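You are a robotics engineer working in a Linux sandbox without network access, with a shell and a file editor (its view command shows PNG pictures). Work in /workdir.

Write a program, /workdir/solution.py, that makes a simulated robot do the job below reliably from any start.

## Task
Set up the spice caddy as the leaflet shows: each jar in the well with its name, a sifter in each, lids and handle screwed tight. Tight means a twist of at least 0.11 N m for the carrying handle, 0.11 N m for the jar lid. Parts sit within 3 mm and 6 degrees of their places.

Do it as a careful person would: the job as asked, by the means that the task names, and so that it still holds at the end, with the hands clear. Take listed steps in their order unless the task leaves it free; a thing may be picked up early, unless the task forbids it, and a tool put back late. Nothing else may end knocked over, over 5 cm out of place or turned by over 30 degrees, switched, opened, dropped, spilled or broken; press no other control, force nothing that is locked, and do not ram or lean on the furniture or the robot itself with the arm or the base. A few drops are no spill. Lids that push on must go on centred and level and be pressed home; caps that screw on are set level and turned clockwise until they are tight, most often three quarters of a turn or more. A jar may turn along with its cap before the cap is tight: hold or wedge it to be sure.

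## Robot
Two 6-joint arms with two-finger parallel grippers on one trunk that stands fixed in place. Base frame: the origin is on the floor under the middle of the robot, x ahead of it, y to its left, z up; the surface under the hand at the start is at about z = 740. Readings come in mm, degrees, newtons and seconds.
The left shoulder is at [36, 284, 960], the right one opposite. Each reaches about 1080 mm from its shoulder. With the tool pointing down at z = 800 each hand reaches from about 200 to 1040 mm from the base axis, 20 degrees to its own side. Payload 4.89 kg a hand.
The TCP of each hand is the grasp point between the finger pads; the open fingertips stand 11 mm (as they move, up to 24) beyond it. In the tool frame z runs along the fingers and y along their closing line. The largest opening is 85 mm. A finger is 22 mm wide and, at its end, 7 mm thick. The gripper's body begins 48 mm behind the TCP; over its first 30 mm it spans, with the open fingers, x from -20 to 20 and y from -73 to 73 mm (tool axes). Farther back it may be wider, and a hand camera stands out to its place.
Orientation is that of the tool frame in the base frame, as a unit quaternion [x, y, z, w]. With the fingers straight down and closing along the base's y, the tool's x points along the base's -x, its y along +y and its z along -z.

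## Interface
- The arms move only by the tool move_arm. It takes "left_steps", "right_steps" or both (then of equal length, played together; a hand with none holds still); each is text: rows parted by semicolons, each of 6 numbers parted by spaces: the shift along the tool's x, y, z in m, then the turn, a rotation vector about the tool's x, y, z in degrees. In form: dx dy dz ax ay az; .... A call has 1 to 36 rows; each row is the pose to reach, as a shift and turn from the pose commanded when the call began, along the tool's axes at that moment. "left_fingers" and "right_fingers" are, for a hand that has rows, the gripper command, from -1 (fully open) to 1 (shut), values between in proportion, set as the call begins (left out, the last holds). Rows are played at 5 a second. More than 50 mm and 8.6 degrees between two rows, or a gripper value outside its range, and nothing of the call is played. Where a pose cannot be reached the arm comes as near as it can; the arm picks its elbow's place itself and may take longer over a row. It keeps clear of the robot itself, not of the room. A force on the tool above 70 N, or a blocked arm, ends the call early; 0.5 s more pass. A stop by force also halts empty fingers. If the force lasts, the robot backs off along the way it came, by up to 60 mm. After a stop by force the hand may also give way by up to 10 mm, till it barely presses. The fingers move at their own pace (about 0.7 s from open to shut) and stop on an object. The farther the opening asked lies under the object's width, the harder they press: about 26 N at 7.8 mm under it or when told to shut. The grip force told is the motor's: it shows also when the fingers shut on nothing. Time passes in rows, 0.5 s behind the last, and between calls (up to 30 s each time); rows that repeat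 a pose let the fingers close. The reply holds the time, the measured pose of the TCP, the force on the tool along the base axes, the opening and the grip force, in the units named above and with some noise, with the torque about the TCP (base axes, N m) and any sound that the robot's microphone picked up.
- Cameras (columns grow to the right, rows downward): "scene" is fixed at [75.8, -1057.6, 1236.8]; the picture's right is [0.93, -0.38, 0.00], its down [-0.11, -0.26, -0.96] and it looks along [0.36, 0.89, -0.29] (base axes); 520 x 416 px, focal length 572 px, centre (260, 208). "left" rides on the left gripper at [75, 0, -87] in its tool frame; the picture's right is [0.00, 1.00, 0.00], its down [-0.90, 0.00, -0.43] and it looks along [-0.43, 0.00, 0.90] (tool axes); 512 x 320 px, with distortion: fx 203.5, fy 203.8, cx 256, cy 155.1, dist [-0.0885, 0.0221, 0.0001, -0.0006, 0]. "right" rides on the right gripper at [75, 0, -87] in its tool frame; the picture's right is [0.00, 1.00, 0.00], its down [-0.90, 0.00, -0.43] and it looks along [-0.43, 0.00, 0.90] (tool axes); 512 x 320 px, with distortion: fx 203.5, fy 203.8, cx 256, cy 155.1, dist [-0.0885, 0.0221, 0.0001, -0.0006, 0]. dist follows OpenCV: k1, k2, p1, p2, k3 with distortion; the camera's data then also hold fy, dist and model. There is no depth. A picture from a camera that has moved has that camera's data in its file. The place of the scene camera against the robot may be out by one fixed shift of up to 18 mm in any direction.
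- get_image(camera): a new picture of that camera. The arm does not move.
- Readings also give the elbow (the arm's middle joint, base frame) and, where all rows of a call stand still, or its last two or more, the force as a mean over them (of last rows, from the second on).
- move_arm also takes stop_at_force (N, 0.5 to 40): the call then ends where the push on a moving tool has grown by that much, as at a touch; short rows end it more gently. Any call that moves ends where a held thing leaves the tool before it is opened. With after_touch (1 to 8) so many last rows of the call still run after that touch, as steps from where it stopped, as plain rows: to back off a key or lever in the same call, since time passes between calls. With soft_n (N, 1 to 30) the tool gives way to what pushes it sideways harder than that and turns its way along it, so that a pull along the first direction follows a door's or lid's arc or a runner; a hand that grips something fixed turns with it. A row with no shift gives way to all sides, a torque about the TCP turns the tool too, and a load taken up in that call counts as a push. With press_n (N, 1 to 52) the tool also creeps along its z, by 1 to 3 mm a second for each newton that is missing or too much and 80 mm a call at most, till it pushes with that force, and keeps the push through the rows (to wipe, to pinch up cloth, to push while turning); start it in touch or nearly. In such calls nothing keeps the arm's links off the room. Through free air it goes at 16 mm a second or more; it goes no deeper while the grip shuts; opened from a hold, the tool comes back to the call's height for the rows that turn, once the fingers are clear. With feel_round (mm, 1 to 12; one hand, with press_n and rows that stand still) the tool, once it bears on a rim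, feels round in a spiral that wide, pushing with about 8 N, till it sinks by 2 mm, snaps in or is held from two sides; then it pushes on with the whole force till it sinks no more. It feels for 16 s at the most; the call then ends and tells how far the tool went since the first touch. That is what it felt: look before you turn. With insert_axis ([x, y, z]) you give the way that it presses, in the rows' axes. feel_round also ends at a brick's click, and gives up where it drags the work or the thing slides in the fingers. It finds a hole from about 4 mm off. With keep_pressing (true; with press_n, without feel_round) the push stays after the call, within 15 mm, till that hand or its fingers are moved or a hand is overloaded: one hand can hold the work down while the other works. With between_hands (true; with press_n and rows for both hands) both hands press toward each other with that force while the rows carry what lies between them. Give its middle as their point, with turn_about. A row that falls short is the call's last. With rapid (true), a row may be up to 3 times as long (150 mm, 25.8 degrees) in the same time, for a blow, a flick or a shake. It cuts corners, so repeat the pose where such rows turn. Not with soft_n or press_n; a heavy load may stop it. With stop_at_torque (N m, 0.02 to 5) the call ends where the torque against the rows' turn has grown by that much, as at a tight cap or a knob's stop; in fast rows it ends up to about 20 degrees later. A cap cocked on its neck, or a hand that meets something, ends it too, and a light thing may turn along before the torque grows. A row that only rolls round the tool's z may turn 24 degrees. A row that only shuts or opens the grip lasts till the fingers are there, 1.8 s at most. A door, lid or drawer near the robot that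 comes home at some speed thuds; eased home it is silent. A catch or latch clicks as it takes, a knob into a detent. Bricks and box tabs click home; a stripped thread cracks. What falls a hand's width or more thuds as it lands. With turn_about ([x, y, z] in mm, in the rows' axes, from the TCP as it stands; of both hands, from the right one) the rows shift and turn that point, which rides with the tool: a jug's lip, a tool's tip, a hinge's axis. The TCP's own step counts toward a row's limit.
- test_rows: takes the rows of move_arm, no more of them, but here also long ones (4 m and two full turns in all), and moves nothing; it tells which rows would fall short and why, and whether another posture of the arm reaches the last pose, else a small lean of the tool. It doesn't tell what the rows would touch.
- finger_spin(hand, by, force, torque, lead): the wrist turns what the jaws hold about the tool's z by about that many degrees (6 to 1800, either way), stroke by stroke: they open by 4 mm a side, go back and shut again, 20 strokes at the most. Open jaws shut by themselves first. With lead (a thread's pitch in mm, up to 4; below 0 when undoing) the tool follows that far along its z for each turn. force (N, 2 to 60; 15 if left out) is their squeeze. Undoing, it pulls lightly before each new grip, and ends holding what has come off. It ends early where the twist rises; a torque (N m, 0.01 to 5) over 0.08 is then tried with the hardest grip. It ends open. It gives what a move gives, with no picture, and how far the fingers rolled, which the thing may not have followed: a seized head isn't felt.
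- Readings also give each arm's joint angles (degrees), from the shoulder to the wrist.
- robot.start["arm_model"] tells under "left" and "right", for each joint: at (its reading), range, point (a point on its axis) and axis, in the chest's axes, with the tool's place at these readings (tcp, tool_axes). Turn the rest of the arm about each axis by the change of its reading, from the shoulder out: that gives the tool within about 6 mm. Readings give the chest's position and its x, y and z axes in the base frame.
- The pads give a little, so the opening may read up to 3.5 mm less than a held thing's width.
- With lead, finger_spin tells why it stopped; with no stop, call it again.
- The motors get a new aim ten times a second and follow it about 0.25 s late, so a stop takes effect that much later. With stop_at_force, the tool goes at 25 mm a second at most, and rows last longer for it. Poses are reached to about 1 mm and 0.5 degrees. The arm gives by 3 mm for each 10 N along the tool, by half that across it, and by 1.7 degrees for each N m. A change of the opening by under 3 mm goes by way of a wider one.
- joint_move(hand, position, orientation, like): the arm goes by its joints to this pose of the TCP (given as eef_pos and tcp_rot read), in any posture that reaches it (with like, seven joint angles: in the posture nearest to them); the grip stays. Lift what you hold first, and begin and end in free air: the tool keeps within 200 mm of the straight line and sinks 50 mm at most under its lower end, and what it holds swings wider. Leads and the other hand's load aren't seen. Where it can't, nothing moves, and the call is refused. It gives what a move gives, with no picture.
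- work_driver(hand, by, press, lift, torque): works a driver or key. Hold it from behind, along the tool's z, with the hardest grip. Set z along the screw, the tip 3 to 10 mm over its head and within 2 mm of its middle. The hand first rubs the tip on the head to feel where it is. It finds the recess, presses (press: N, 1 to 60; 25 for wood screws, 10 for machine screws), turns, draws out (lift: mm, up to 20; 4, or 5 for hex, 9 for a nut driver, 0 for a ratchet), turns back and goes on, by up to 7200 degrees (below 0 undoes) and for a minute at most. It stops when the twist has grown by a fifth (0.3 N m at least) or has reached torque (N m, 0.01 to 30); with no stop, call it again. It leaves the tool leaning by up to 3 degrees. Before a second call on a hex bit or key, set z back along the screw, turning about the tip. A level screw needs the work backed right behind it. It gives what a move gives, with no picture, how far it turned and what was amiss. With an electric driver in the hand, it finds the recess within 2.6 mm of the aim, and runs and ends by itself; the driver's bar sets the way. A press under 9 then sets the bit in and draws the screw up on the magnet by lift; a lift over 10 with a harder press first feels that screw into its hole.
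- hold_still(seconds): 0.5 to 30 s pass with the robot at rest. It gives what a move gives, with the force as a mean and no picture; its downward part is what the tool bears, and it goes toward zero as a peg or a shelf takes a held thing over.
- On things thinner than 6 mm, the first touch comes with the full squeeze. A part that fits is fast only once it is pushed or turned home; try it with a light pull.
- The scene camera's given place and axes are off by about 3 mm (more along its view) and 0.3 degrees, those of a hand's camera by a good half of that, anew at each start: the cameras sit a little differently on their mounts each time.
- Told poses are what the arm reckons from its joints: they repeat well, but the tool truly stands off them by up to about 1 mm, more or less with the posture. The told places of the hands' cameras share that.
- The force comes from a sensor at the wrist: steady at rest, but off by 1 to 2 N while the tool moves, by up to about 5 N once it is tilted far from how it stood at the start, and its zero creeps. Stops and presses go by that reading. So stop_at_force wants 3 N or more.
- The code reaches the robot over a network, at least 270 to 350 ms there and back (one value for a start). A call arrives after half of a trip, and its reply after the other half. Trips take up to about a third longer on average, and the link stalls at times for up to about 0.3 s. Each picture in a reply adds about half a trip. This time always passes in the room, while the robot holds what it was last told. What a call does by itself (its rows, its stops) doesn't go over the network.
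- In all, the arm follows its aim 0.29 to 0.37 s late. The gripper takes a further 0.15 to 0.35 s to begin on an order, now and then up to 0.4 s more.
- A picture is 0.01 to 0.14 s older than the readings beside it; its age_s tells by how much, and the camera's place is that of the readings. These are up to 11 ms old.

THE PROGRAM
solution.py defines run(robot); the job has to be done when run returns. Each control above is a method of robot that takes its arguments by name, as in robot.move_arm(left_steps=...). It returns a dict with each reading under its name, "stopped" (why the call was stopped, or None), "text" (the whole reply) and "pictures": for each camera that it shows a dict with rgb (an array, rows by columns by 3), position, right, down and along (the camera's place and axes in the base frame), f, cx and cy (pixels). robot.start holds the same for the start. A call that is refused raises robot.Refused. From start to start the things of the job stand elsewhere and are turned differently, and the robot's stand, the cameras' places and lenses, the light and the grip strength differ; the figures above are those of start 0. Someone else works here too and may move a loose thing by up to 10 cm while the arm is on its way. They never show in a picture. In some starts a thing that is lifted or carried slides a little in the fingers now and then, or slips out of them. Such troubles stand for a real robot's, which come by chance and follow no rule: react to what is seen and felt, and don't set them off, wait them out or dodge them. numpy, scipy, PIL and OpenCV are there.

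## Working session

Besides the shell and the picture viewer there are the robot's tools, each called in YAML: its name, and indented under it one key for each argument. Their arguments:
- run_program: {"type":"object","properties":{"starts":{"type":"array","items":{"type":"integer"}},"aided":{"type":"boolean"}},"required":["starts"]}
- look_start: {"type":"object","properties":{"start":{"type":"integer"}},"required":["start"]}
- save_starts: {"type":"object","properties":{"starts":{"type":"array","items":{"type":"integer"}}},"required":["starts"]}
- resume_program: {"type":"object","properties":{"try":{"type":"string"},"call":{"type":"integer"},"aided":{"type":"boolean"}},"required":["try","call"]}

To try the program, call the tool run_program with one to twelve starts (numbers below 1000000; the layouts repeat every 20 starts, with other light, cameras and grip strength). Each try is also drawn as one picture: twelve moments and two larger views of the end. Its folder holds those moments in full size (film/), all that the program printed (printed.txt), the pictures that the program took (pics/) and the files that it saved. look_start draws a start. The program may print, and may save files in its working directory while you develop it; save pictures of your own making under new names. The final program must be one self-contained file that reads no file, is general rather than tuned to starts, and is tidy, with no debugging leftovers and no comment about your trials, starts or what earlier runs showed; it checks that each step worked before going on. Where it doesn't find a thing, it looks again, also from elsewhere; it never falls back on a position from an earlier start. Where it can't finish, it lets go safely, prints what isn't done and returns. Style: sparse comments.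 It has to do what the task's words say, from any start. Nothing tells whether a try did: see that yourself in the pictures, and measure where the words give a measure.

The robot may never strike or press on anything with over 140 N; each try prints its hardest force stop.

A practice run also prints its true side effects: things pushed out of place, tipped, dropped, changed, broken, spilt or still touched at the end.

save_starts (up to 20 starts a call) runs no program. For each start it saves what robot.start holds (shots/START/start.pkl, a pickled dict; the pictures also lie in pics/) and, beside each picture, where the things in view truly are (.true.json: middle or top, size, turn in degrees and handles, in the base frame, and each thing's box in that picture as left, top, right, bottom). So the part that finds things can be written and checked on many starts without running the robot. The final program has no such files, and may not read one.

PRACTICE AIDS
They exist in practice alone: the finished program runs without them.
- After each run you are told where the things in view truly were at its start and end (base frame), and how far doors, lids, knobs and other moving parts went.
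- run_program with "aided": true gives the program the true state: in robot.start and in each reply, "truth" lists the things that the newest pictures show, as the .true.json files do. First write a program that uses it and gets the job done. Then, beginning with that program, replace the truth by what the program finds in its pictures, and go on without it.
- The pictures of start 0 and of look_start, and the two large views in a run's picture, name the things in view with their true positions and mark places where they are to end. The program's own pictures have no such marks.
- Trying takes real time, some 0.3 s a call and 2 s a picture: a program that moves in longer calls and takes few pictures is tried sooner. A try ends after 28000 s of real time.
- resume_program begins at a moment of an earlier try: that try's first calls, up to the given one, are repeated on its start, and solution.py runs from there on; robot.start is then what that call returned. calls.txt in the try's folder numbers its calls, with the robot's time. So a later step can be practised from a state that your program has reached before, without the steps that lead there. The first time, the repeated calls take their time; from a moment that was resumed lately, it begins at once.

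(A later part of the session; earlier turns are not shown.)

run_program:
  starts: [17,14,15,16,18,7,8,10,13,19,2,5]
  aided: true

```text
start 17: the program ran to its end; ended at 990 s after 475 calls; force stops 0; side effects: none; picture: runs/020_start17/film.png
truly, at the start (base frame, mm): spice caddy middle [552.0, 147.0, 775.0], turned -96.0 degrees; paprika jar middle [793.0, 155.0, 802.0], turned 127.0 degrees; sifter insert middle [650.0, 517.0, 747.0], turned 55.0 degrees; chives jar middle [669.0, 75.0, 802.0], turned -17.0 degrees; sifter insert middle [683.0, 323.0, 759.0], turned 3.0 degrees; garlic jar middle [694.0, 222.0, 802.0], turned -173.0 degrees; sifter insert middle [808.0, 286.0, 759.0], turned 130.0 degrees; pepper jar middle [778.0, 384.0, 802.0], turned 50.0 degrees; sifter insert middle [585.0, 501.0, 750.0], turned -79.0 degrees; carrying handle middle [653.0, 146.0, 827.0], turned 73.0 degrees; jar lid middle [654.0, -29.0, 764.0], turned -79.0 degrees; jar lid middle [762.0, -188.0, 764.0], turned 78.0 degrees; jar lid middle [787.0, -102.0, 764.0], turned -142.0 degrees; jar lid middle [599.0, -147.0, 764.0], turned 57.0 degrees; short walnut board middle [685.0, 125.0, 752.0], turned -90.0 degrees
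truly, at the end (base frame, mm): spice caddy middle [572.0, 147.0, 775.0], turned -90.0 degrees; paprika jar middle [572.0, 273.0, 812.0], turned 178.0 degrees; chives jar middle [572.0, 199.0, 812.0], turned 179.0 degrees; garlic jar middle [571.0, 95.0, 812.0], turned -92.0 degrees; pepper jar middle [572.0, 21.0, 812.0], turned -1.0 degrees; carrying handle middle [572.0, 147.0, 863.0], turned 36.0 degrees; jar lid middle [572.0, 273.0, 861.0], turned 129.0 degrees; jar lid middle [572.0, 199.0, 861.0], turned -97.0 degrees; jar lid middle [571.0, 95.0, 861.0], turned 170.0 degrees; jar lid middle [572.0, 21.0, 861.0], turned -30.0 degrees
Setback: the garlic jar slipped out of the fingers.
Setback: the sifter slipped out of the fingers.
Setback: the sifter slipped out of the fingers.
Setback: the lid slipped out of the fingers.
Setback: the lid slipped out of the fingers.
The spice caddy is set up.

start 14: the program ran to its end; ended at 1154 s after 526 calls; force stops 0; side effects: none; picture: runs/020_start14/film.png
truly, at the start (base frame, mm): spice caddy middle [489.0, 66.0, 772.0], turned -156.0 degrees; paprika jar middle [703.0, -88.0, 802.0], turned 88.0 degrees; sifter insert middle [533.0, 212.0, 759.0], turned -80.0 degrees; chives jar middle [516.0, -211.0, 802.0], turned 7.0 degrees; sifter insert middle [570.0, 362.0, 759.0], turned 135.0 degrees; garlic jar middle [750.0, 185.0, 802.0], turned 70.0 degrees; sifter insert middle [712.0, 348.0, 759.0], turned -156.0 degrees; pepper jar middle [619.0, -101.0, 802.0], turned 165.0 degrees; sifter insert middle [496.0, 275.0, 759.0], turned -71.0 degrees; carrying handle middle [787.0, -241.0, 815.0], turned -11.0 degrees; jar lid middle [730.0, -316.0, 764.0], turned 164.0 degrees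; jar lid middle [481.0, -102.0, 759.0], turned 145.0 degrees; jar lid middle [484.0, -277.0, 760.0], turned -165.0 degrees; jar lid middle [637.0, -323.0, 764.0], turned -170.0 degrees; short walnut board middle [635.0, 25.0, 752.0], turned -90.0 degrees; spice caddy leaflet middle [901.0, 46.0, 873.0], turned -91.0 degrees
truly, at the end (base frame, mm): spice caddy middle [485.0, 68.0, 772.0], turned -156.0 degrees; paprika jar middle [598.0, 120.0, 815.0], turned -157.0 degrees; chives jar middle [530.0, 90.0, 811.0], turned -157.0 degrees; garlic jar middle [435.0, 47.0, 806.0], turned 114.0 degrees; pepper jar middle [369.0, 17.0, 802.0], turned -67.0 degrees; carrying handle middle [480.0, 68.0, 859.0], turned 98.0 degrees; jar lid middle [366.0, 17.0, 851.0], turned 147.0 degrees; jar lid middle [595.0, 120.0, 864.0], turned -111.0 degrees; jar lid middle [527.0, 90.0, 860.0], turned -91.0 degrees; jar lid middle [432.0, 47.0, 854.0], turned 133.0 degrees
Setback: the garlic jar slipped out of the fingers.
Setback: the sifter slipped out of the fingers.
Setback: the sifter slipped out of the fingers.
Setback: the lid slipped out of the fingers.
The spice caddy is set up.

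start 15: the program ran to its end; ended at 537 s after 251 calls; force stops 0; side effects: none; picture: runs/020_start15/film.png
truly, at the start (base frame, mm): spice caddy middle [602.0, 46.0, 773.0], turned -117.0 degrees; paprika jar middle [855.0, -14.0, 802.0], turned -45.0 degrees; sifter insert middle [744.0, 395.0, 753.0], turned 66.0 degrees; chives jar middle [846.0, -174.0, 802.0], turned -93.0 degrees; sifter insert middle [614.0, 364.0, 759.0], turned 123.0 degrees; garlic jar middle [637.0, 264.0, 802.0], turned -163.0 degrees; sifter insert middle [569.0, 284.0, 747.0], turned -152.0 degrees; pepper jar middle [822.0, 158.0, 802.0], turned -103.0 degrees; sifter insert middle [770.0, 334.0, 759.0], turned -117.0 degrees; carrying handle middle [743.0, -243.0, 827.0], turned -104.0 degrees; jar lid middle [773.0, -3.0, 764.0], turned 119.0 degrees; jar lid middle [687.0, -369.0, 752.0], turned -125.0 degrees; jar lid middle [659.0, -181.0, 764.0], turned 0.0 degrees; jar lid middle [920.0, -245.0, 752.0], turned -31.0 degrees; short walnut board middle [735.0, 25.0, 752.0], turned -90.0 degrees
truly, at the end (base frame, mm): spice caddy middle [602.0, 47.0, 773.0], turned -117.0 degrees; paprika jar middle [656.0, 158.0, 814.0], turned -116.0 degrees; sifter insert middle [618.0, 93.0, 862.0], turned -26.0 degrees; chives jar middle [622.0, 93.0, 811.0], turned 153.0 degrees; sifter insert middle [571.0, 1.0, 859.0], turned 150.0 degrees; garlic jar middle [575.0, 1.0, 808.0], turned -117.0 degrees; sifter insert middle [714.0, 291.0, 759.0], turned 91.0 degrees; pepper jar middle [541.0, -65.0, 805.0], turned -117.0 degrees; sifter insert middle [537.0, -65.0, 856.0], turned -142.0 degrees; carrying handle middle [595.0, 47.0, 860.0],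 turned -137.0 degrees; jar lid middle [773.0, -3.0, 764.0], turned 120.0 degrees; jar lid middle [687.0, -369.0, 752.0], turned -125.0 degrees; jar lid middle [659.0, -181.0, 764.0], turned 0.0 degrees; jar lid middle [920.0, -245.0, 752.0], turned -31.0 degrees
Setback: the sifter slipped out of the fingers.
Setback: the sifter slipped out of the fingers.
Setback: there is no free spot for the sifter.
Setback: there is no free spot for the sifter.
Setback: there is no free spot for the sifter.
Setback: there is no free spot for the sifter.
Setback: there is no free spot for the sifter.
Setback: there is no free spot for the sifter.
Not done: put a sifter in the paprika jar; set a lid on the garlic jar; set a lid on the pepper jar; tighten the lid of the garlic jar; tighten the lid of the pepper jar; set a lid on the chives jar; set a lid on the paprika jar; tighten the lid of the chives jar; tighten the lid of the paprika jar.

start 16: the program ran to its end; ended at 1069 s after 490 calls; force stops 0; side effects: none; picture: runs/020_start16/film.png
truly, at the start (base frame, mm): spice caddy middle [475.0, 30.0, 771.0], turned 176.0 degrees; paprika jar middle [737.0, 90.0, 802.0], turned 79.0 degrees; sifter insert middle [695.0, 237.0, 759.0], turned 91.0 degrees; chives jar middle [546.0, -412.0, 790.0], turned 89.0 degrees; sifter insert middle [500.0, 214.0, 759.0], turned -115.0 degrees; garlic jar middle [701.0, 153.0, 802.0], turned -96.0 degrees; sifter insert middle [499.0, 344.0, 754.0], turned -132.0 degrees; pepper jar middle [461.0, -109.0, 790.0], turned 41.0 degrees; sifter insert middle [558.0, 125.0, 759.0], turned 34.0 degrees; carrying handle middle [816.0, -283.0, 815.0], turned 60.0 degrees; jar lid middle [571.0, -308.0, 764.0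], turned 171.0 degrees; jar lid middle [696.0, -358.0, 764.0], turned 134.0 degrees; jar lid middle [699.0, -15.0, 764.0], turned 52.0 degrees; jar lid middle [608.0, -133.0, 764.0], turned 107.0 degrees; short walnut board middle [635.0, -25.0, 752.0], turned -90.0 degrees
truly, at the end (base frame, mm): spice caddy middle [473.0, 29.0, 771.0], turned 176.0 degrees; paprika jar middle [597.0, 21.0, 814.0], turned -6.0 degrees; chives jar middle [523.0, 26.0, 810.0], turned -95.0 degrees; garlic jar middle [419.0, 33.0, 805.0], turned -4.0 degrees; pepper jar middle [347.0, 37.0, 801.0], turned 86.0 degrees; carrying handle middle [469.0, 29.0, 859.0], turned 140.0 degrees; jar lid middle [416.0, 33.0, 854.0], turned 86.0 degrees; jar lid middle [344.0, 37.0, 850.0], turned 91.0 degrees; jar lid middle [594.0, 21.0, 863.0], turned 36.0 degrees; jar lid middle [521.0, 26.0, 859.0], turned 156.0 degrees
Setback: the chives jar slipped out of the fingers.
Setback: the sifter slipped out of the fingers.
Setback: the sifter slipped out of the fingers.
The spice caddy is set up.

start 18: the program ran to its end; ended at 248 s after 105 calls; force stops 0; side effects: none; picture: runs/020_start18/film.png
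truly, at the start (base frame, mm): spice caddy middle [675.0, 125.0, 775.0], turned -90.0 degrees; paprika jar middle [854.0, -71.0, 802.0], turned 133.0 degrees; sifter insert middle [757.0, 130.0, 759.0], turned 98.0 degrees; chives jar middle [821.0, 146.0, 802.0], turned -9.0 degrees; sifter insert middle [843.0, 394.0, 759.0], turned -156.0 degrees; garlic jar middle [502.0, 402.0, 762.0], turned 176.0 degrees; sifter insert middle [635.0, 510.0, 747.0], turned -151.0 degrees; pepper jar middle [786.0, 223.0, 802.0], turned 71.0 degrees; sifter insert middle [627.0, 426.0, 759.0], turned 29.0 degrees; carrying handle middle [687.0, -68.0, 827.0], turned 96.0 degrees; jar lid middle [564.0, -40.0, 752.0], turned -174.0 degrees; jar lid middle [577.0, -178.0, 758.0], turned 40.0 degrees; jar lid middle [782.0, 39.0, 764.0], turned -167.0 degrees; jar lid middle [768.0, -205.0, 764.0], turned -136.0 degrees; short walnut board middle [735.0, 125.0, 752.0], turned -90.0 degrees
truly, at the end (base frame, mm): spice caddy middle [676.0, 125.0, 775.0], turned -90.0 degrees; paprika jar middle [854.0, -71.0, 802.0], turned 133.0 degrees; sifter insert middle [757.0, 130.0, 759.0], turned 98.0 degrees; chives jar middle [821.0, 146.0, 802.0], turned -9.0 degrees; sifter insert middle [843.0, 394.0, 759.0], turned -156.0 degrees; garlic jar middle [502.0, 402.0, 762.0], turned 176.0 degrees; sifter insert middle [635.0, 510.0, 747.0], turned -151.0 degrees; pepper jar middle [786.0, 223.0, 802.0], turned 71.0 degrees; sifter insert middle [627.0, 426.0, 759.0], turned 29.0 degrees; carrying handle middle [676.0, 125.0, 863.0], turned 90.0 degrees; jar lid middle [564.0, -40.0, 752.0], turned -174.0 degrees; jar lid middle [577.0, -178.0, 758.0], turned 40.0 degrees; jar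 lid middle [782.0, 39.0, 764.0], turned -167.0 degrees; jar lid middle [768.0, -205.0, 764.0], turned -136.0 degrees
Setback: the handle slipped out of the fingers.
Setback: the right hand has no free way.
Setback: the right arm was stopped (out of reach).
Setback: the right arm was stopped (out of reach).
Setback: the right arm was stopped (out of reach).
Setback: the right arm was stopped (out of reach).
Setback: the right arm was stopped (out of reach).
Not done: put the garlic jar in its well; put the chives jar in its well; put the pepper jar in its well; put the paprika jar in its well; put a sifter in the garlic jar; put a sifter in the chives jar; put a sifter in the pepper jar; put a sifter in the paprika jar; set a lid on the garlic jar; set a lid on the pepper jar; tighten the lid of the garlic jar; tighten the lid of the pepper jar; set a lid on the chives jar; set a lid on the paprika jar; tighten the lid of the chives jar; tighten the lid of the paprika jar.

start 7: the program ran to its end; ended at 1464 s after 681 calls; force stops 0; side effects: none; picture: runs/020_start7/film.png
truly, at the start (base frame, mm): spice caddy middle [540.0, 51.0, 772.0], turned -146.0 degrees; paprika jar middle [922.0, -220.0, 762.0], turned -163.0 degrees; sifter insert middle [520.0, 232.0, 747.0], turned -145.0 degrees; chives jar middle [805.0, 98.0, 802.0], turned 117.0 degrees; sifter insert middle [677.0, 282.0, 759.0], turned 79.0 degrees; garlic jar middle [636.0, 500.0, 762.0], turned -90.0 degrees; sifter insert middle [533.0, 417.0, 753.0], turned -119.0 degrees; pepper jar middle [620.0, 273.0, 802.0], turned -178.0 degrees; sifter insert middle [536.0, 307.0, 754.0], turned 96.0 degrees; carrying handle middle [551.0, -110.0, 827.0], turned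 111.0 degrees; jar lid middle [709.0, -301.0, 759.0], turned 80.0 degrees; jar lid middle [601.0, -175.0, 764.0], turned 159.0 degrees; jar lid middle [766.0, -226.0, 764.0], turned 144.0 degrees; jar lid middle [639.0, -251.0, 764.0], turned -174.0 degrees; short walnut board middle [685.0, 75.0, 752.0], turned -90.0 degrees; spice caddy leaflet middle [961.0, 28.0, 873.0], turned -90.0 degrees
truly, at the end (base frame, mm): spice caddy middle [539.0, 52.0, 772.0], turned -146.0 degrees; paprika jar middle [640.0, 122.0, 815.0], turned 33.0 degrees; chives jar middle [579.0, 81.0, 811.0], turned -57.0 degrees; garlic jar middle [493.0, 23.0, 806.0], turned 123.0 degrees; pepper jar middle [433.0, -19.0, 802.0], turned 124.0 degrees; carrying handle middle [533.0, 52.0, 860.0], turned -138.0 degrees; jar lid middle [430.0, -19.0, 851.0], turned 144.0 degrees; jar lid middle [637.0, 122.0, 864.0], turned 136.0 degrees; jar lid middle [576.0, 81.0, 860.0], turned -121.0 degrees; jar lid middle [490.0, 23.0, 855.0], turned 119.0 degrees
Setback: the handle slipped out of the fingers.
Setback: the pepper jar slipped out of the fingers.
Setback: the sifter slipped out of the fingers.
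Setback: the sifter slipped out of the fingers.
Setback: the lid slipped out of the fingers.
Setback: the lid slipped out of the fingers.
Setback: the lid could not be reached.
Setback: the lid could not be reached.
The spice caddy is set up.

start 8: the program ran to its end; ended at 1219 s after 563 calls; force stops 0; side effects: none; picture: runs/020_start8/film.png
truly, at the start (base frame, mm): spice caddy middle [675.0, -25.0, 775.0], turned -90.0 degrees; paprika jar middle [723.0, -304.0, 802.0], turned 31.0 degrees; sifter insert middle [568.0, -39.0, 747.0], turned -72.0 degrees; chives jar middle [764.0, -231.0, 802.0], turned 32.0 degrees; sifter insert middle [789.0, 328.0, 759.0], turned -129.0 degrees; garlic jar middle [507.0, 252.0, 762.0], turned -80.0 degrees; sifter insert middle [862.0, -20.0, 759.0], turned 161.0 degrees; pepper jar middle [821.0, 211.0, 802.0], turned -40.0 degrees; sifter insert middle [575.0, 165.0, 747.0], turned 20.0 degrees; carrying handle middle [511.0, -139.0, 753.0], turned 94.0 degrees; jar lid middle [588.0, -354.0, 762.0], turned 141.0 degrees; jar lid middle [587.0, -212.0, 761.0], turned -4.0 degrees; jar lid middle [870.0, -363.0, 764.0], turned -120.0 degrees; jar lid middle [736.0, -380.0, 764.0], turned -127.0 degrees; short walnut board middle [735.0, -25.0, 752.0], turned -90.0 degrees
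truly, at the end (base frame, mm): spice caddy middle [676.0, -26.0, 775.0], turned -90.0 degrees; paprika jar middle [676.0, 101.0, 812.0], turned -2.0 degrees; chives jar middle [676.0, 26.0, 812.0], turned -91.0 degrees; garlic jar middle [676.0, -77.0, 812.0], turned -1.0 degrees; pepper jar middle [676.0, -151.0, 812.0], turned -1.0 degrees; carrying handle middle [676.0, -26.0, 863.0], turned 25.0 degrees; jar lid middle [676.0, -151.0, 861.0], turned 72.0 degrees; jar lid middle [676.0, -77.0, 861.0], turned -27.0 degrees; jar lid middle [676.0, 26.0, 861.0], turned 69.0 degrees; jar lid middle [676.0, 101.0, 861.0], turned -164.0 degrees
Setback: the chives jar slipped out of the fingers.
Setback: the sifter slipped out of the fingers.
Setback: the sifter slipped out of the fingers.
Setback: the sifter slipped out of the fingers.
Setback: the right arm was stopped (stopped in row 1 (right hand): the held thing left the tool; the commanded pose is now the measured one).
Setback: the sifter could not be reached.
Setback: the lid slipped out of the fingers.
Setback: the lid slipped out of the fingers.
The spice caddy is set up.

start 10: the program ran to its end; ended at 1406 s after 659 calls; force stops 0; side effects: none; picture: runs/020_start10/film.png
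truly, at the start (base frame, mm): spice caddy middle [625.0, -25.0, 775.0], turned -90.0 degrees; paprika jar middle [470.0, 117.0, 762.0], turned -9.0 degrees; sifter insert middle [765.0, 89.0, 759.0], turned 26.0 degrees; chives jar middle [466.0, 48.0, 762.0], turned -49.0 degrees; sifter insert middle [765.0, 232.0, 759.0], turned -148.0 degrees; garlic jar middle [794.0, -146.0, 802.0], turned 2.0 degrees; sifter insert middle [513.0, 152.0, 747.0], turned -142.0 degrees; pepper jar middle [645.0, 257.0, 802.0], turned -34.0 degrees; sifter insert middle [535.0, 218.0, 753.0], turned -118.0 degrees; carrying handle middle [464.0, -136.0, 753.0], turned 84.0 degrees; jar lid middle [553.0, -248.0, 764.0], turned 45.0 degrees; jar lid middle [521.0, -342.0, 752.0], turned -16.0 degrees; jar lid middle [652.0, -398.0, 760.0], turned -152.0 degrees; jar lid middle [841.0, -353.0, 759.0], turned -126.0 degrees; short walnut board middle [685.0, -25.0, 752.0], turned -90.0 degrees
truly, at the end (base frame, mm): spice caddy middle [628.0, -25.0, 775.0], turned -91.0 degrees; paprika jar middle [629.0, 101.0, 812.0], turned -2.0 degrees; chives jar middle [628.0, 27.0, 812.0], turned 88.0 degrees; garlic jar middle [627.0, -78.0, 812.0], turned 88.0 degrees; pepper jar middle [627.0, -151.0, 812.0], turned -2.0 degrees; carrying handle middle [628.0, -25.0, 863.0], turned 23.0 degrees; jar lid middle [627.0, -151.0, 861.0], turned -54.0 degrees; jar lid middle [629.0, 101.0, 861.0], turned -145.0 degrees; jar lid middle [628.0, 27.0, 861.0], turned 123.0 degrees; jar lid middle [627.0, -78.0, 861.0], turned -159.0 degrees
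Setback: the left arm was stopped (out of reach).
Setback: the left arm was stopped (out of reach).
Setback: the fingers met something on the way to the paprika jar.
Setback: the sifter slipped out of the fingers.
Setback: the sifter slipped out of the fingers.
Setback: the sifter was not gripped squarely.
Setback: the sifter does not sit well in the fingers.
Setback: the sifter slipped out of the fingers.
Setback: the lid slipped out of the fingers.
Setback: the lid slipped out of the fingers.
Setback: the lid does not sit well in the fingers.
The spice caddy is set up.

start 13: the program ran to its end; ended at 117 s after 56 calls; force stops 0; side effects: none; picture: runs/020_start13/film.png
truly, at the start (base frame, mm): spice caddy middle [486.0, 94.0, 772.0], turned 48.0 degrees; paprika jar middle [812.0, -172.0, 790.0], turned -46.0 degrees; sifter insert middle [694.0, 79.0, 759.0], turned 168.0 degrees; chives jar middle [684.0, 154.0, 802.0], turned -137.0 degrees; sifter insert middle [648.0, 347.0, 759.0], turned 132.0 degrees; garlic jar middle [670.0, 229.0, 802.0], turned -147.0 degrees; sifter insert middle [483.0, 394.0, 754.0], turned 52.0 degrees; pepper jar middle [748.0, 353.0, 802.0], turned -21.0 degrees; sifter insert middle [566.0, 426.0, 759.0], turned -156.0 degrees; carrying handle middle [599.0, -113.0, 827.0], turned -91.0 degrees; jar lid middle [487.0, -235.0, 759.0], turned 65.0 degrees; jar lid middle [687.0, -272.0, 758.0], turned 154.0 degrees; jar lid middle [746.0, -17.0, 764.0], turned 44.0 degrees; jar lid middle [538.0, -160.0, 764.0], turned -73.0 degrees; short walnut board middle [635.0, 107.0, 752.0], turned -89.0 degrees
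truly, at the end (base frame, mm): spice caddy middle [486.0, 94.0, 772.0], turned 48.0 degrees; paprika jar middle [812.0, -172.0, 790.0], turned -46.0 degrees; sifter insert middle [694.0, 79.0, 759.0], turned 168.0 degrees; chives jar middle [684.0, 154.0, 802.0], turned -137.0 degrees; sifter insert middle [648.0, 347.0, 759.0], turned 132.0 degrees; garlic jar middle [670.0, 229.0, 802.0], turned -147.0 degrees; sifter insert middle [483.0, 394.0, 754.0], turned 52.0 degrees; pepper jar middle [748.0, 353.0, 802.0], turned -21.0 degrees; sifter insert middle [566.0, 426.0, 759.0], turned -156.0 degrees; carrying handle middle [395.0, 134.0, 774.0], turned -107.0 degrees; jar lid middle [487.0, -235.0, 759.0], turned 65.0 degrees; jar lid middle [687.0, -272.0, 758.0], turned 154.0 degrees; jar lid middle [746.0, -17.0, 764.0], turned 44.0 degrees; jar lid middle [538.0, -160.0, 764.0], turned -73.0 degrees
Setback: the handle does not sit in its place.
Setback: the right arm was stopped (out of reach).
Setback: the right arm was stopped (out of reach).
Setback: the right arm was stopped (out of reach).
Setback: the right arm was stopped (out of reach).
Setback: the right arm was stopped (out of reach).
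Not done: set the handle on its stud; tighten the handle; put the garlic jar in its well; put the chives jar in its well; put the pepper jar in its well; put the paprika jar in its well; put a sifter in the garlic jar; put a sifter in the chives jar; put a sifter in the pepper jar; put a sifter in the paprika jar; set a lid on the garlic jar; set a lid on the pepper jar; tighten the lid of the garlic jar; tighten the lid of the pepper jar; set a lid on the chives jar; set a lid on the paprika jar; tighten the lid of the chives jar; tighten the lid of the paprika jar.

start 19: the program ran to its end; ended at 1199 s after 574 calls; force stops 0; side effects: none; picture: runs/020_start19/film.png
truly, at the start (base frame, mm): spice caddy middle [545.0, -32.0, 773.0], turned 144.0 degrees; paprika jar middle [745.0, -70.0, 802.0], turned -90.0 degrees; sifter insert middle [571.0, 195.0, 759.0], turned -113.0 degrees; chives jar middle [767.0, -141.0, 802.0], turned -14.0 degrees; sifter insert middle [556.0, 297.0, 759.0], turned 71.0 degrees; garlic jar middle [779.0, 98.0, 802.0], turned 21.0 degrees; sifter insert middle [683.0, 139.0, 759.0], turned -115.0 degrees; pepper jar middle [699.0, 437.0, 762.0], turned -158.0 degrees; sifter insert middle [795.0, 189.0, 759.0], turned -161.0 degrees; carrying handle middle [761.0, -248.0, 827.0], turned -147.0 degrees; jar lid middle [556.0, -246.0, 764.0], turned 1.0 degrees; jar lid middle [533.0, -322.0, 760.0], turned 90.0 degrees; jar lid middle [598.0, -416.0, 752.0], turned 1.0 degrees; jar lid middle [806.0, 3.0, 764.0], turned -77.0 degrees; short walnut board middle [685.0, -25.0, 752.0], turned -90.0 degrees
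truly, at the end (base frame, mm): spice caddy middle [543.0, -33.0, 772.0], turned 142.0 degrees; paprika jar middle [640.0, -110.0, 815.0], turned -39.0 degrees; chives jar middle [581.0, -64.0, 811.0], turned 51.0 degrees; garlic jar middle [499.0, -1.0, 806.0], turned -39.0 degrees; pepper jar middle [441.0, 43.0, 802.0], turned -128.0 degrees; carrying handle middle [537.0, -33.0, 860.0], turned -91.0 degrees; jar lid middle [438.0, 43.0, 851.0], turned -158.0 degrees; jar lid middle [496.0, -1.0, 855.0], turned -44.0 degrees; jar lid middle [578.0, -64.0, 860.0], turned 66.0 degrees; jar lid middle [636.0, -110.0, 864.0], turned -80.0 degrees; short walnut board middle [685.0, -25.0, 752.0], turned -90.0 degrees
Setback: the garlic jar slipped out of the fingers.
Setback: the sifter slipped out of the fingers.
Setback: the sifter slipped out of the fingers.
Setback: the lid slipped out of the fingers.
Setback: the lid slipped out of the fingers.
Setback: the lid does not sit well in the fingers.
Setback: the left hand has no free way.
The spice caddy is set up.

start 2: the program ran to its end; ended at 1037 s after 505 calls; force stops 0; side effects: none; picture: runs/020_start2/film.png
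truly, at the start (base frame, mm): spice caddy middle [516.0, 30.0, 771.0], turned 19.0 degrees; paprika jar middle [780.0, 245.0, 802.0], turned 50.0 degrees; sifter insert middle [530.0, 340.0, 750.0], turned 159.0 degrees; chives jar middle [792.0, -184.0, 802.0], turned 164.0 degrees; sifter insert middle [608.0, 290.0, 759.0], turned 91.0 degrees; garlic jar middle [805.0, 171.0, 802.0], turned 1.0 degrees; sifter insert middle [756.0, 383.0, 759.0], turned -165.0 degrees; pepper jar middle [745.0, 70.0, 802.0], turned -90.0 degrees; sifter insert middle [626.0, 406.0, 747.0], turned -161.0 degrees; carrying handle middle [764.0, -5.0, 827.0], turned 109.0 degrees; jar lid middle [510.0, -259.0, 752.0], turned -130.0 degrees; jar lid middle [846.0, -255.0, 758.0], turned 23.0 degrees; jar lid middle [673.0, -366.0, 752.0], turned -2.0 degrees; jar lid middle [618.0, -299.0, 764.0], turned 26.0 degrees; short walnut board middle [685.0, 25.0, 752.0], turned -90.0 degrees
truly, at the end (base frame, mm): spice caddy middle [513.0, 29.0, 771.0], turned 18.0 degrees; paprika jar middle [392.0, -10.0, 802.0], turned 17.0 degrees; chives jar middle [462.0, 13.0, 805.0], turned -163.0 degrees; garlic jar middle [560.0, 46.0, 810.0], turned -73.0 degrees; pepper jar middle [630.0, 69.0, 813.0], turned -162.0 degrees; carrying handle middle [509.0, 29.0, 859.0], turned -159.0 degrees; jar lid middle [558.0, 46.0, 859.0], turned -54.0 degrees; jar lid middle [628.0, 69.0, 862.0], turned 14.0 degrees; jar lid middle [390.0, -10.0, 850.0], turned 119.0 degrees; jar lid middle [460.0, 13.0, 854.0], turned -36.0 degrees
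Setback: the garlic jar slipped out of the fingers.
Setback: the sifter slipped out of the fingers.
Setback: the lid slipped out of the fingers.
Setback: the lid slipped out of the fingers.
The spice caddy is set up.

start 5: the program ran to its end; ended at 1572 s after 732 calls; force stops 0; side effects: none; picture: runs/020_start5/film.png
truly, at the start (base frame, mm): spice caddy middle [575.0, 75.0, 775.0], turned -90.0 degrees; paprika jar middle [740.0, -98.0, 802.0], turned -110.0 degrees; sifter insert middle [485.0, 110.0, 753.0], turned -59.0 degrees; chives jar middle [394.0, -229.0, 762.0], turned -103.0 degrees; sifter insert middle [485.0, 231.0, 753.0], turned -95.0 degrees; garlic jar middle [729.0, 290.0, 802.0], turned 134.0 degrees; sifter insert middle [567.0, 290.0, 759.0], turned 81.0 degrees; pepper jar middle [556.0, -173.0, 802.0], turned 176.0 degrees; sifter insert middle [647.0, 473.0, 747.0], turned 146.0 degrees; carrying handle middle [740.0, -362.0, 753.0], turned 177.0 degrees; jar lid middle [578.0, -305.0, 758.0], turned 178.0 degrees; jar lid middle [801.0, -215.0, 752.0], turned 143.0 degrees; jar lid middle [684.0, 71.0, 764.0], turned 70.0 degrees; jar lid middle [481.0, -31.0, 759.0], turned 23.0 degrees; short walnut board middle [635.0, 75.0, 752.0], turned -90.0 degrees; spice caddy leaflet middle [906.0, 141.0, 873.0], turned -93.0 degrees
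truly, at the end (base frame, mm): spice caddy middle [575.0, 75.0, 775.0], turned -90.0 degrees; paprika jar middle [575.0, 201.0, 812.0], turned -91.0 degrees; chives jar middle [575.0, 126.0, 812.0], turned -91.0 degrees; garlic jar middle [575.0, 23.0, 812.0], turned 88.0 degrees; pepper jar middle [575.0, -51.0, 812.0], turned 179.0 degrees; carrying handle middle [575.0, 75.0, 863.0], turned 158.0 degrees; jar lid middle [575.0, 126.0, 861.0], turned 148.0 degrees; jar lid middle [575.0, -51.0, 861.0], turned 72.0 degrees; jar lid middle [575.0, 23.0, 861.0], turned -23.0 degrees; jar lid middle [575.0, 201.0, 861.0], turned -145.0 degrees
Setback: the handle slipped out of the fingers.
Setback: the garlic jar slipped out of the fingers.
Setback: the garlic jar is not where it was.
Setback: the garlic jar was not found.
Setback: the sifter slipped out of the fingers.
Setback: the sifter slipped out of the fingers.
Setback: the sifter could not be reached.
Setback: the lid slipped out of the fingers.
Setback: the lid slipped out of the fingers.
The spice caddy is set up.
```

```bash
cd /workdir; cat dev/lg.sh; echo; cut -c1-230 runs/020_start13/log.txt | grep -v " pic " | head -50
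```

```text
#!/bin/bash
# lg.sh run from to [grep -v pattern]
awk -v a=$2 -v b=$3 '$1>=a && $1<=b' /workdir/runs/$1/log.txt | sed -E "s/the force on the tool changed by as much as was asked.*/FORCE/; s/the torque grew by.*/TORQUE/; s/np.float64//g; s/\['(left|right)_fingers'\]/fing/; s/ +/ /g; s/\[ /[/g; s/stopped in row //; s/\((left|right) hand\)//; s/\['stop_at_(force|torque)'\]/\1/; s/\[\]$//" | grep -Ev "${4:-zzzz}" | cut -c1-${5:-200}

    0 STEP set the handle on its stud
   18 find_caddy [484.5  94.4 785.1] 0.66 3340
   18 found [('caddy', [485, 94, 785], 4), ('pepper jar', [747, 354, 802], 0), ('garlic jar', [670, 229, 802], 0), ('chives jar', [683, 155, 802], 0), ('paprika jar', [811, -171, 789], 1), ('handle', [599, -112, 827], 0), ('sifter
   18 plan_pick handle right -62 58.0 tilt 0
   40     right ['right_fingers'] [ 599.2 -112.7  975.4] F [-0.4 -0.7 -0.4] Tz -0.010 w 58.3 0.1 []
   40 track handle [-0.2 -0.3 -0.0] 0.29
   40   TRUE pick handle [599.0, -113.0, 827.0] err [-0.3  0.8  0.0] tilt 0.0/0 yaw -13.3/-91
   45     right ['stop_at_force'] [ 598.5 -113.8  897.6] F [-0.4 -0.2 -0.3] Tz 0.030 w 58.3 0.0 []
   47     right ['right_fingers'] [ 598.6 -113.7  897.8] F [-0.8 -0.3  0.1] Tz 0.030 w 31.9 28.4 []
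   48 plan_place handle clear 50.0
   53 track_caddy [-0.2 -0.1 -0.9] [0.7 0.3 0.1] 0.67 480
   53   TRUE hover caddy [486.0, 94.0, 772.0] err [-1.0  0.4  0.7] tilt 3.3/4 yaw 47.6/48
   53 grip handle [-5.9  0.1  0.8] [-0.1 -3.6  0.0] ['0.41', '0.47'] 123
   53   TRUE held handle [480.0, 94.0, 896.0] err [ 2.4 -3.5 -0.6] tilt 6.8/4 yaw -42.8/-144
   53 plan_place handle clear 50.0
   58     right ['stop_at_force'] [475.6  91.9 941.0] F [-0.3 -0.3  0.6] Tz 0.020 w 31.7 28.5 ["stopped in row 5 (right hand): the force on the tool changed by as much as was asked; the commanded pose now lies on the row's line, a
   58 insert handle [-0.6  0.0  0.0] short 7.2
   61     right ['stop_at_force'] [474.3  92.9 941.1] F [0.0 0.6 1.1] Tz 0.010 w 31.7 28.7 ["stopped in row 5 (right hand): the force on the tool changed by as much as was asked; the commanded pose now lies on the row's line, as f
   61 insert handle [0.8 0.0 0.0] short 7.3
   64     right ['stop_at_force'] [476.3  90.7 941.0] F [-0.6  0.7  0.8] Tz 0.000 w 31.7 28.6 ["stopped in row 5 (right hand): the force on the tool changed by as much as was asked; the commanded pose now lies on the row's line, a
   64 insert handle [-2.0  0.0  0.0] short 7.3
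   68     right ['stop_at_force'] [473.4  93.8 929.9] F [-0.3 -0.5  0.5] Tz 0.040 w 31.7 28.8 ["stopped in row 7 (right hand): the force on the tool changed by as much as was asked; the commanded pose now lies on the row's line, a
   68 track_caddy [ 0.2 -0.3  0.2] [-0.2 -0.1  0.0] 0.67 462
   68 rocked -3.9 -0.2
   68 insert handle [2.0 0.0 0.0] short -3.9
   70     right ['right_fingers'] [473.4  93.8 929.9] F [-0.5 -0.4 -0.3] Tz 0.030 w 44.0 0.1 []
   72 track_caddy [ 0.2 -0.0 -0.2] [ 0.0  0.2 -0.0] 0.57 607
   72 seated handle [ 0.1  0.0 -0.0] [-0.0  0.0  0.0] 0.04
   72   TRUE seated handle [395.0, 134.0, 774.0] err [ 85.3 -40.6  88.3] tilt 3.2/106 yaw -42.5/-107
   72 SETBACK the handle does not sit in its place
   72 STEP set the handle on its stud
   80     left ['left_fingers'] [ 420.2   93.8 1029.6] F [-0.2  0.5  0.7] Tz -0.020 w 85.0 0.0 []
   82     left ['left_fingers'] [ 500.6  164.0 1029.7] F [-0.8 -0.1  0.4] Tz -0.020 w 85.0 0.0 []
   85     left ['left_fingers'] [ 500.7   23.3 1030.1] F [-0.3  0.3  0.2] Tz -0.010 w 85.0 0.1 []
   85 track_caddy [ 0.5 -0.4 -0.3] [-0.0 -0.1  0.1] 0.68 1370
   85 seated handle [-0.0  0.0 -0.0] [0.0 0.0 0.0] 0.00
   85   TRUE seated handle [395.0, 134.0, 774.0] err [ 85.6 -41.1  88.0] tilt 3.3/106 yaw 47.7/-107
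   85 seated handle [-0.0  0.0 -0.0] [0.0 0.0 0.0] 0.00
   85   TRUE seated handle [395.0, 134.0, 774.0] err [ 85.6 -41.1  88.0] tilt 3.3/106 yaw 47.7/-107
   85 seated handle [-0.0  0.0 -0.0] [0.0 0.0 0.0] 0.00
   85   TRUE seated handle [395.0, 134.0, 774.0] err [ 85.6 -41.1  88.0] tilt 3.3/106 yaw 47.7/-107
   85 seated handle [-0.0  0.0 -0.0] [0.0 0.0 0.0] 0.00
   85   TRUE seated handle [395.0, 134.0, 774.0] err [ 85.6 -41.1  88.0] tilt 3.3/106 yaw 47.7/-107
   85 seated handle [-0.0  0.0 -0.0] [0.0 0.0 0.0] 0.00
   85   TRUE seated handle [395.0, 134.0, 774.0] err [ 85.6 -41.1  88.0] tilt 3.3/106 yaw 47.7/-107
   85 seated handle [-0.0  0.0 -0.0] [0.0 0.0 0.0] 0.00
   85   TRUE seated handle [395.0, 134.0, 774.0] err [ 85.6 -41.1  88.0] tilt 3.3/106 yaw 47.7/-107
   85 seated handle [-0.0  0.0 -0.0] [0.0 0.0 0.0] 0.00
   85   TRUE seated handle [395.0, 134.0, 774.0] err [ 85.6 -41.1  88.0] tilt 3.3/106 yaw 47.7/-107
   85 seated handle [-0.0  0.0 -0.0] [0.0 0.0 0.0] 0.00
```

```bash
cd /workdir; grep -v " pic " runs/020_start18/log.txt | cut -c1-260 | sed -n '/put the garlic/,$p' | head -22; echo; grep -v " pic " runs/020_start10/log.txt | grep -B7 -A1 "out of reach)" | cut -c1-260 | head -30
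```

```text
  197 STEP put the garlic jar in its well
  197 plan_pick garlic jar right -10 70.0 tilt 90
  197 SETBACK the right hand has no free way
  197 STEP put the garlic jar in its well
  209     left ['left_fingers'] [ 442.7  401.3 1029.9] F [ 0.2  0.5 -0.4] Tz -0.010 w 85.0 0.1 []
  211     left ['left_fingers'] [ 523.1  470.4 1028.4] F [-0.6  0.4 -0.5] Tz -0.030 w 85.0 0.0 []
  214     left ['left_fingers'] [ 522.8  330.7 1030.1] F [-0.7  0.8 -0.4] Tz -0.020 w 85.0 0.1 []
  214 locate garlic jar 0.23 0.24 [ -1.0   0.1  -0.0 503.1 402.1 762.0] [ -1.0   0.1  -0.0 503.3 401.8 761.4]
  214   TRUE inspect garlic jar [502.0, 402.0, 762.0] err [ 1.1  0.1 -0.0] tilt 90.0/90 yaw -54.5/176
  214 STEP put the garlic jar in its well
  214 plan_pick garlic jar right -10 70.0 tilt 90
  231     right ['right_fingers'] [428.3 309.9 936.1] F [0.1 0.3 0.1] Tz 0.010 w 70.4 0.1 []
  233     right [] [438.4 406.7 855.6] F [0.3 0.7 0.4] Tz -0.040 w 70.4 0.1 ['right hand out of reach, approached as far as the arm can: row 6 (row 6: the arm would meet the other arm; short by 23.0 mm and 0.0 degrees)']
  233 SETBACK the right arm was stopped (out of reach)
  233 STEP put the garlic jar in its well
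  234     right [] [438.3 406.7 856.0] F [0.3 0.3 0.1] Tz -0.010 w 70.4 0.2 ['right hand out of reach, approached as far as the arm can: row 1 (row 1: the arm would meet the other arm; short by 17.0 mm and 0.0 degrees)']
  234 SETBACK the right arm was stopped (out of reach)
  234 STEP put the garlic jar in its well
  236     right [] [438.3 406.7 856.0] F [0.5 0.9 0.0] Tz -0.070 w 70.4 0.1 ['right hand out of reach, approached as far as the arm can: row 1 (row 1: the arm would meet the other arm; short by 17.0 mm and 0.0 degrees)']
  236 SETBACK the right arm was stopped (out of reach)
  236 STEP put the garlic jar in its well
  237     right [] [438.4 406.7 856.0] F [-0.2  0.3  0.3] Tz 0.000 w 70.4 0.1 ['right hand out of reach, approached as far as the arm can: row 1 (row 1: the arm would meet the other arm; short by 17.0 mm and 0.0 degrees)']

  361   TRUE seated pepper jar [626.0, -151.0, 812.0] err [ 1.8 -1.0 -0.5] tilt 0.2/0 yaw -0.5/-1
  361 STEP put the paprika jar in its well
  361 plan_pick paprika jar left -42 70.0 tilt 90
  369     left ['left_fingers'] [430.6  84.3 976.9] F [ 2.0 -0.5 -0.4] Tz -0.100 w 70.1 0.1 []
  372 track paprika jar [-0.8 -0.1 -0.0] 0.13
  372   TRUE pick paprika jar [470.0, 117.0, 762.0] err [ 0.1 -1.0 -0.0] tilt 90.0/90 yaw -59.4/-9
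  374     left [] [413.5 125.7 803.8] F [1.8 0.2 0.0] Tz -0.230 w 70.1 0.2 ["left hand out of reach, approached as far as the arm can: row 1 (row 1: the arm would meet the robot's body; short by 8.0 mm and 0.0 degrees)"]
  374 SETBACK the left arm was stopped (out of reach)
  374 STEP put the paprika jar in its well
--
  388   TRUE inspect paprika jar [470.0, 117.0, 762.0] err [ 1.2 -1.0 -0.0] tilt 90.0/90 yaw -61.4/-9
  388 STEP put the paprika jar in its well
  388 plan_pick paprika jar left -41 70.0 tilt 90
  403     left ['left_fingers'] [408.5 116.5 917.9] F [ 2.1 -0.5 -0.5] Tz -0.100 w 70.1 0.1 []
  405 track paprika jar [-1.5  0.2 -0.0] 0.12
  405   TRUE pick paprika jar [470.0, 117.0, 762.0] err [-0.3 -0.8 -0.0] tilt 90.0/90 yaw -74.8/-9
  407     left [] [413.2 125.8 803.6] F [ 2.1 -0.2 -0.1] Tz -0.160 w 70.1 0.1 ["left hand out of reach, approached as far as the arm can: row 1 (row 1: the arm would meet the robot's body; short by 8.0 mm and 0.0 degrees)"]
  407 SETBACK the left arm was stopped (out of reach)
  407 STEP put the paprika jar in its well
```

```bash
cd /workdir; dev/lg.sh 020_start13 85 106 " pic |seated" 260; echo; grep -h "out of reach," runs/0[12]*/log.txt | sed -E 's/^ *[0-9]+ +//; s/F \[.*approached as far as the arm can//; s/row [0-9]+:?//g' | awk '{k=$1 int($4/20); if(!(k in s)){s[k]=1; print}}' | cut -c1-200; echo;  dev/lg.sh 020_start15 470 520 " pic |seated|fing|stop_at" 200 | head -40
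```

```text
 85 left fing [500.7 23.3 1030.1] F [-0.3 0.3 0.2] Tz -0.010 w 85.0 0.1 
 85 track_caddy [0.5 -0.4 -0.3] [-0.0 -0.1 0.1] 0.68 1370
 85 locate handle 0.16 0.28 [-1.0 0.1 0.1 392.0 138.0 753.6] [-1.0 0.1 -0.2 394.5 135.4 774.0]
 85 TRUE inspect handle [395.0, 134.0, 774.0] err [-0.5 1.4 -0.0] tilt 103.5/106 yaw 41.9/-107
 85 STEP set the handle on its stud
 85 plan_pick handle right -42 58.0 tilt 104
 102 right fing [280.7 111.2 967.0] F [-2.0 -2.4 1.6] Tz 0.320 w 58.1 0.0 
 104 right [] [274.2 152.1 894.4] F [-2.5 -3.3 1.6] Tz 0.420 w 58.1 0.0 ['right hand out of reach, approached as far as the arm can: row 4 (row 4: the arm would meet the other arm; short by 28.0 mm and 0.0 degrees)']
 104 SETBACK the right arm was stopped (out of reach)
 104 STEP set the handle on its stud
 105 right [] [242.9 156.1 925.6] F [-2.3 -2.7 0.4] Tz 0.340 w 58.1 0.0 ['right hand out of reach, approached as far as the arm can: row 3 (row 3: the arm would meet the other arm; short by 5.0 mm and 0.0 degrees)']
 105 SETBACK the right arm was stopped (out of reach)
 105 STEP set the handle on its stud
 106 right [] [243.0 156.0 925.7] F [-2.9 -2.9 0.6] Tz 0.360 w 58.1 0.1 ['right hand out of reach, approached as far as the arm can: row 1 (row 1: the arm would meet the other arm; short by 17.0 mm and 0.0 degrees)']
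 106 SETBACK the right arm was stopped (out of reach)
 106 STEP set the handle on its stud

left ['left_fingers'] [425.9 107.2 943.3] :  ( joint 4 at its end (1 is at the shoulder); short by 24.0 mm and 4.0 degrees)']
right ['right_fingers'] [ 402.8  269.0 1031.7] :  ( the arm would meet the other arm; short by 5.0 mm and 0.0 degrees)']
right ['right_fingers'] [ 674.5  310.1 1029.3] :  ( joint 3 at its end (1 is at the shoulder); short by 21.0 mm and 5.0 degrees)']
right ['right_fingers'] [ 755.0   98.6 1030.0] :  ( joint 3 at its end (1 is at the shoulder); short by 18.0 mm and 0.0 degrees)']
left [] [413.5 125.7 803.8] :  ( the arm would meet the robot's body; short by 8.0 mm and 0.0 degrees)"]
right [] [274.2 152.1 894.4] :  ( the arm would meet the other arm; short by 28.0 mm and 0.0 degrees)']

 473 track_caddy [-0.1 -0.1 -0.2] [0.0 0.0 0.0] 0.71 1072
 473 STEP put a sifter in the paprika jar
 473 plan_pick sifter left -62 61.0 tilt 0
 479 track sifter [-1.6 -0.5 -0.0] 0.28
 479 side sifter 0.01
 479 TRUE pick sifter [569.0, 252.0, 747.0] err [0.3 0.4 -0.0] tilt 180.0/180 yaw 180.0/90
 479 plan_pick sifter left 55 61.0 tilt 180
 490 track sifter [-1.5 0.2 0.0] 0.37
 490 TRUE pick sifter [569.0, 252.0, 747.0] err [-1.2 0.6 -0.0] tilt 180.0/180 yaw 180.0/90
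 494 left force [573.9 253.6 767.7] F [1.6 0.9 0.4] Tz 0.050 w 60.8 0.1 
 499 grip sifter [2.1 0.0 -2.1] [0.0 5.5 0.0] ['0.49', '0.60'] 48
 499 TRUE held sifter [577.0, 254.0, 789.0] err [-0.2 0.3 3.3] tilt 174.8/180 yaw -165.0/90
 499 SETBACK there is no free spot for the sifter
 499 STEP put a sifter in the paprika jar
 503 grip sifter [-0.0 0.0 0.0] [0.0 0.0 0.0] ['0.61', '0.62'] 57
 503 TRUE held sifter [605.0, 261.0, 830.0] err [-1.1 0.6 3.4] tilt 174.8/180 yaw -165.0/90
 503 SETBACK there is no free spot for the sifter
 503 STEP put a sifter in the paprika jar
 507 grip sifter [-0.0 -0.0 0.0] [0.0 0.0 0.0] ['0.60', '0.63'] 57
 507 TRUE held sifter [632.0, 269.0, 871.0] err [-0.1 0.8 3.4] tilt 174.8/180 yaw -165.0/90
 507 SETBACK there is no free spot for the sifter
 507 STEP put a sifter in the paprika jar
 510 grip sifter [-0.0 -0.0 0.0] [0.0 0.0 0.0] ['0.59', '0.61'] 57
 510 TRUE held sifter [660.0, 277.0, 912.0] err [-1.0 0.6 3.2] tilt 174.8/180 yaw -165.0/90
 510 SETBACK there is no free spot for the sifter
 510 STEP put a sifter in the paprika jar
 514 grip sifter [0.0 -0.0 0.0] [0.0 0.0 0.0] ['0.59', '0.61'] 57
 514 TRUE held sifter [688.0, 284.0, 953.0] err [-0.7 0.9 3.4] tilt 174.8/180 yaw -165.0/90
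 514 SETBACK there is no free spot for the sifter
 518 grip sifter [0.0 -0.0 -0.0] [0.0 -0.0 0.0] ['0.58', '0.61'] 57
 518 TRUE held sifter [715.0, 292.0, 994.0] err [-0.6 0.4 3.6] tilt 174.8/180 yaw -165.0/90
```

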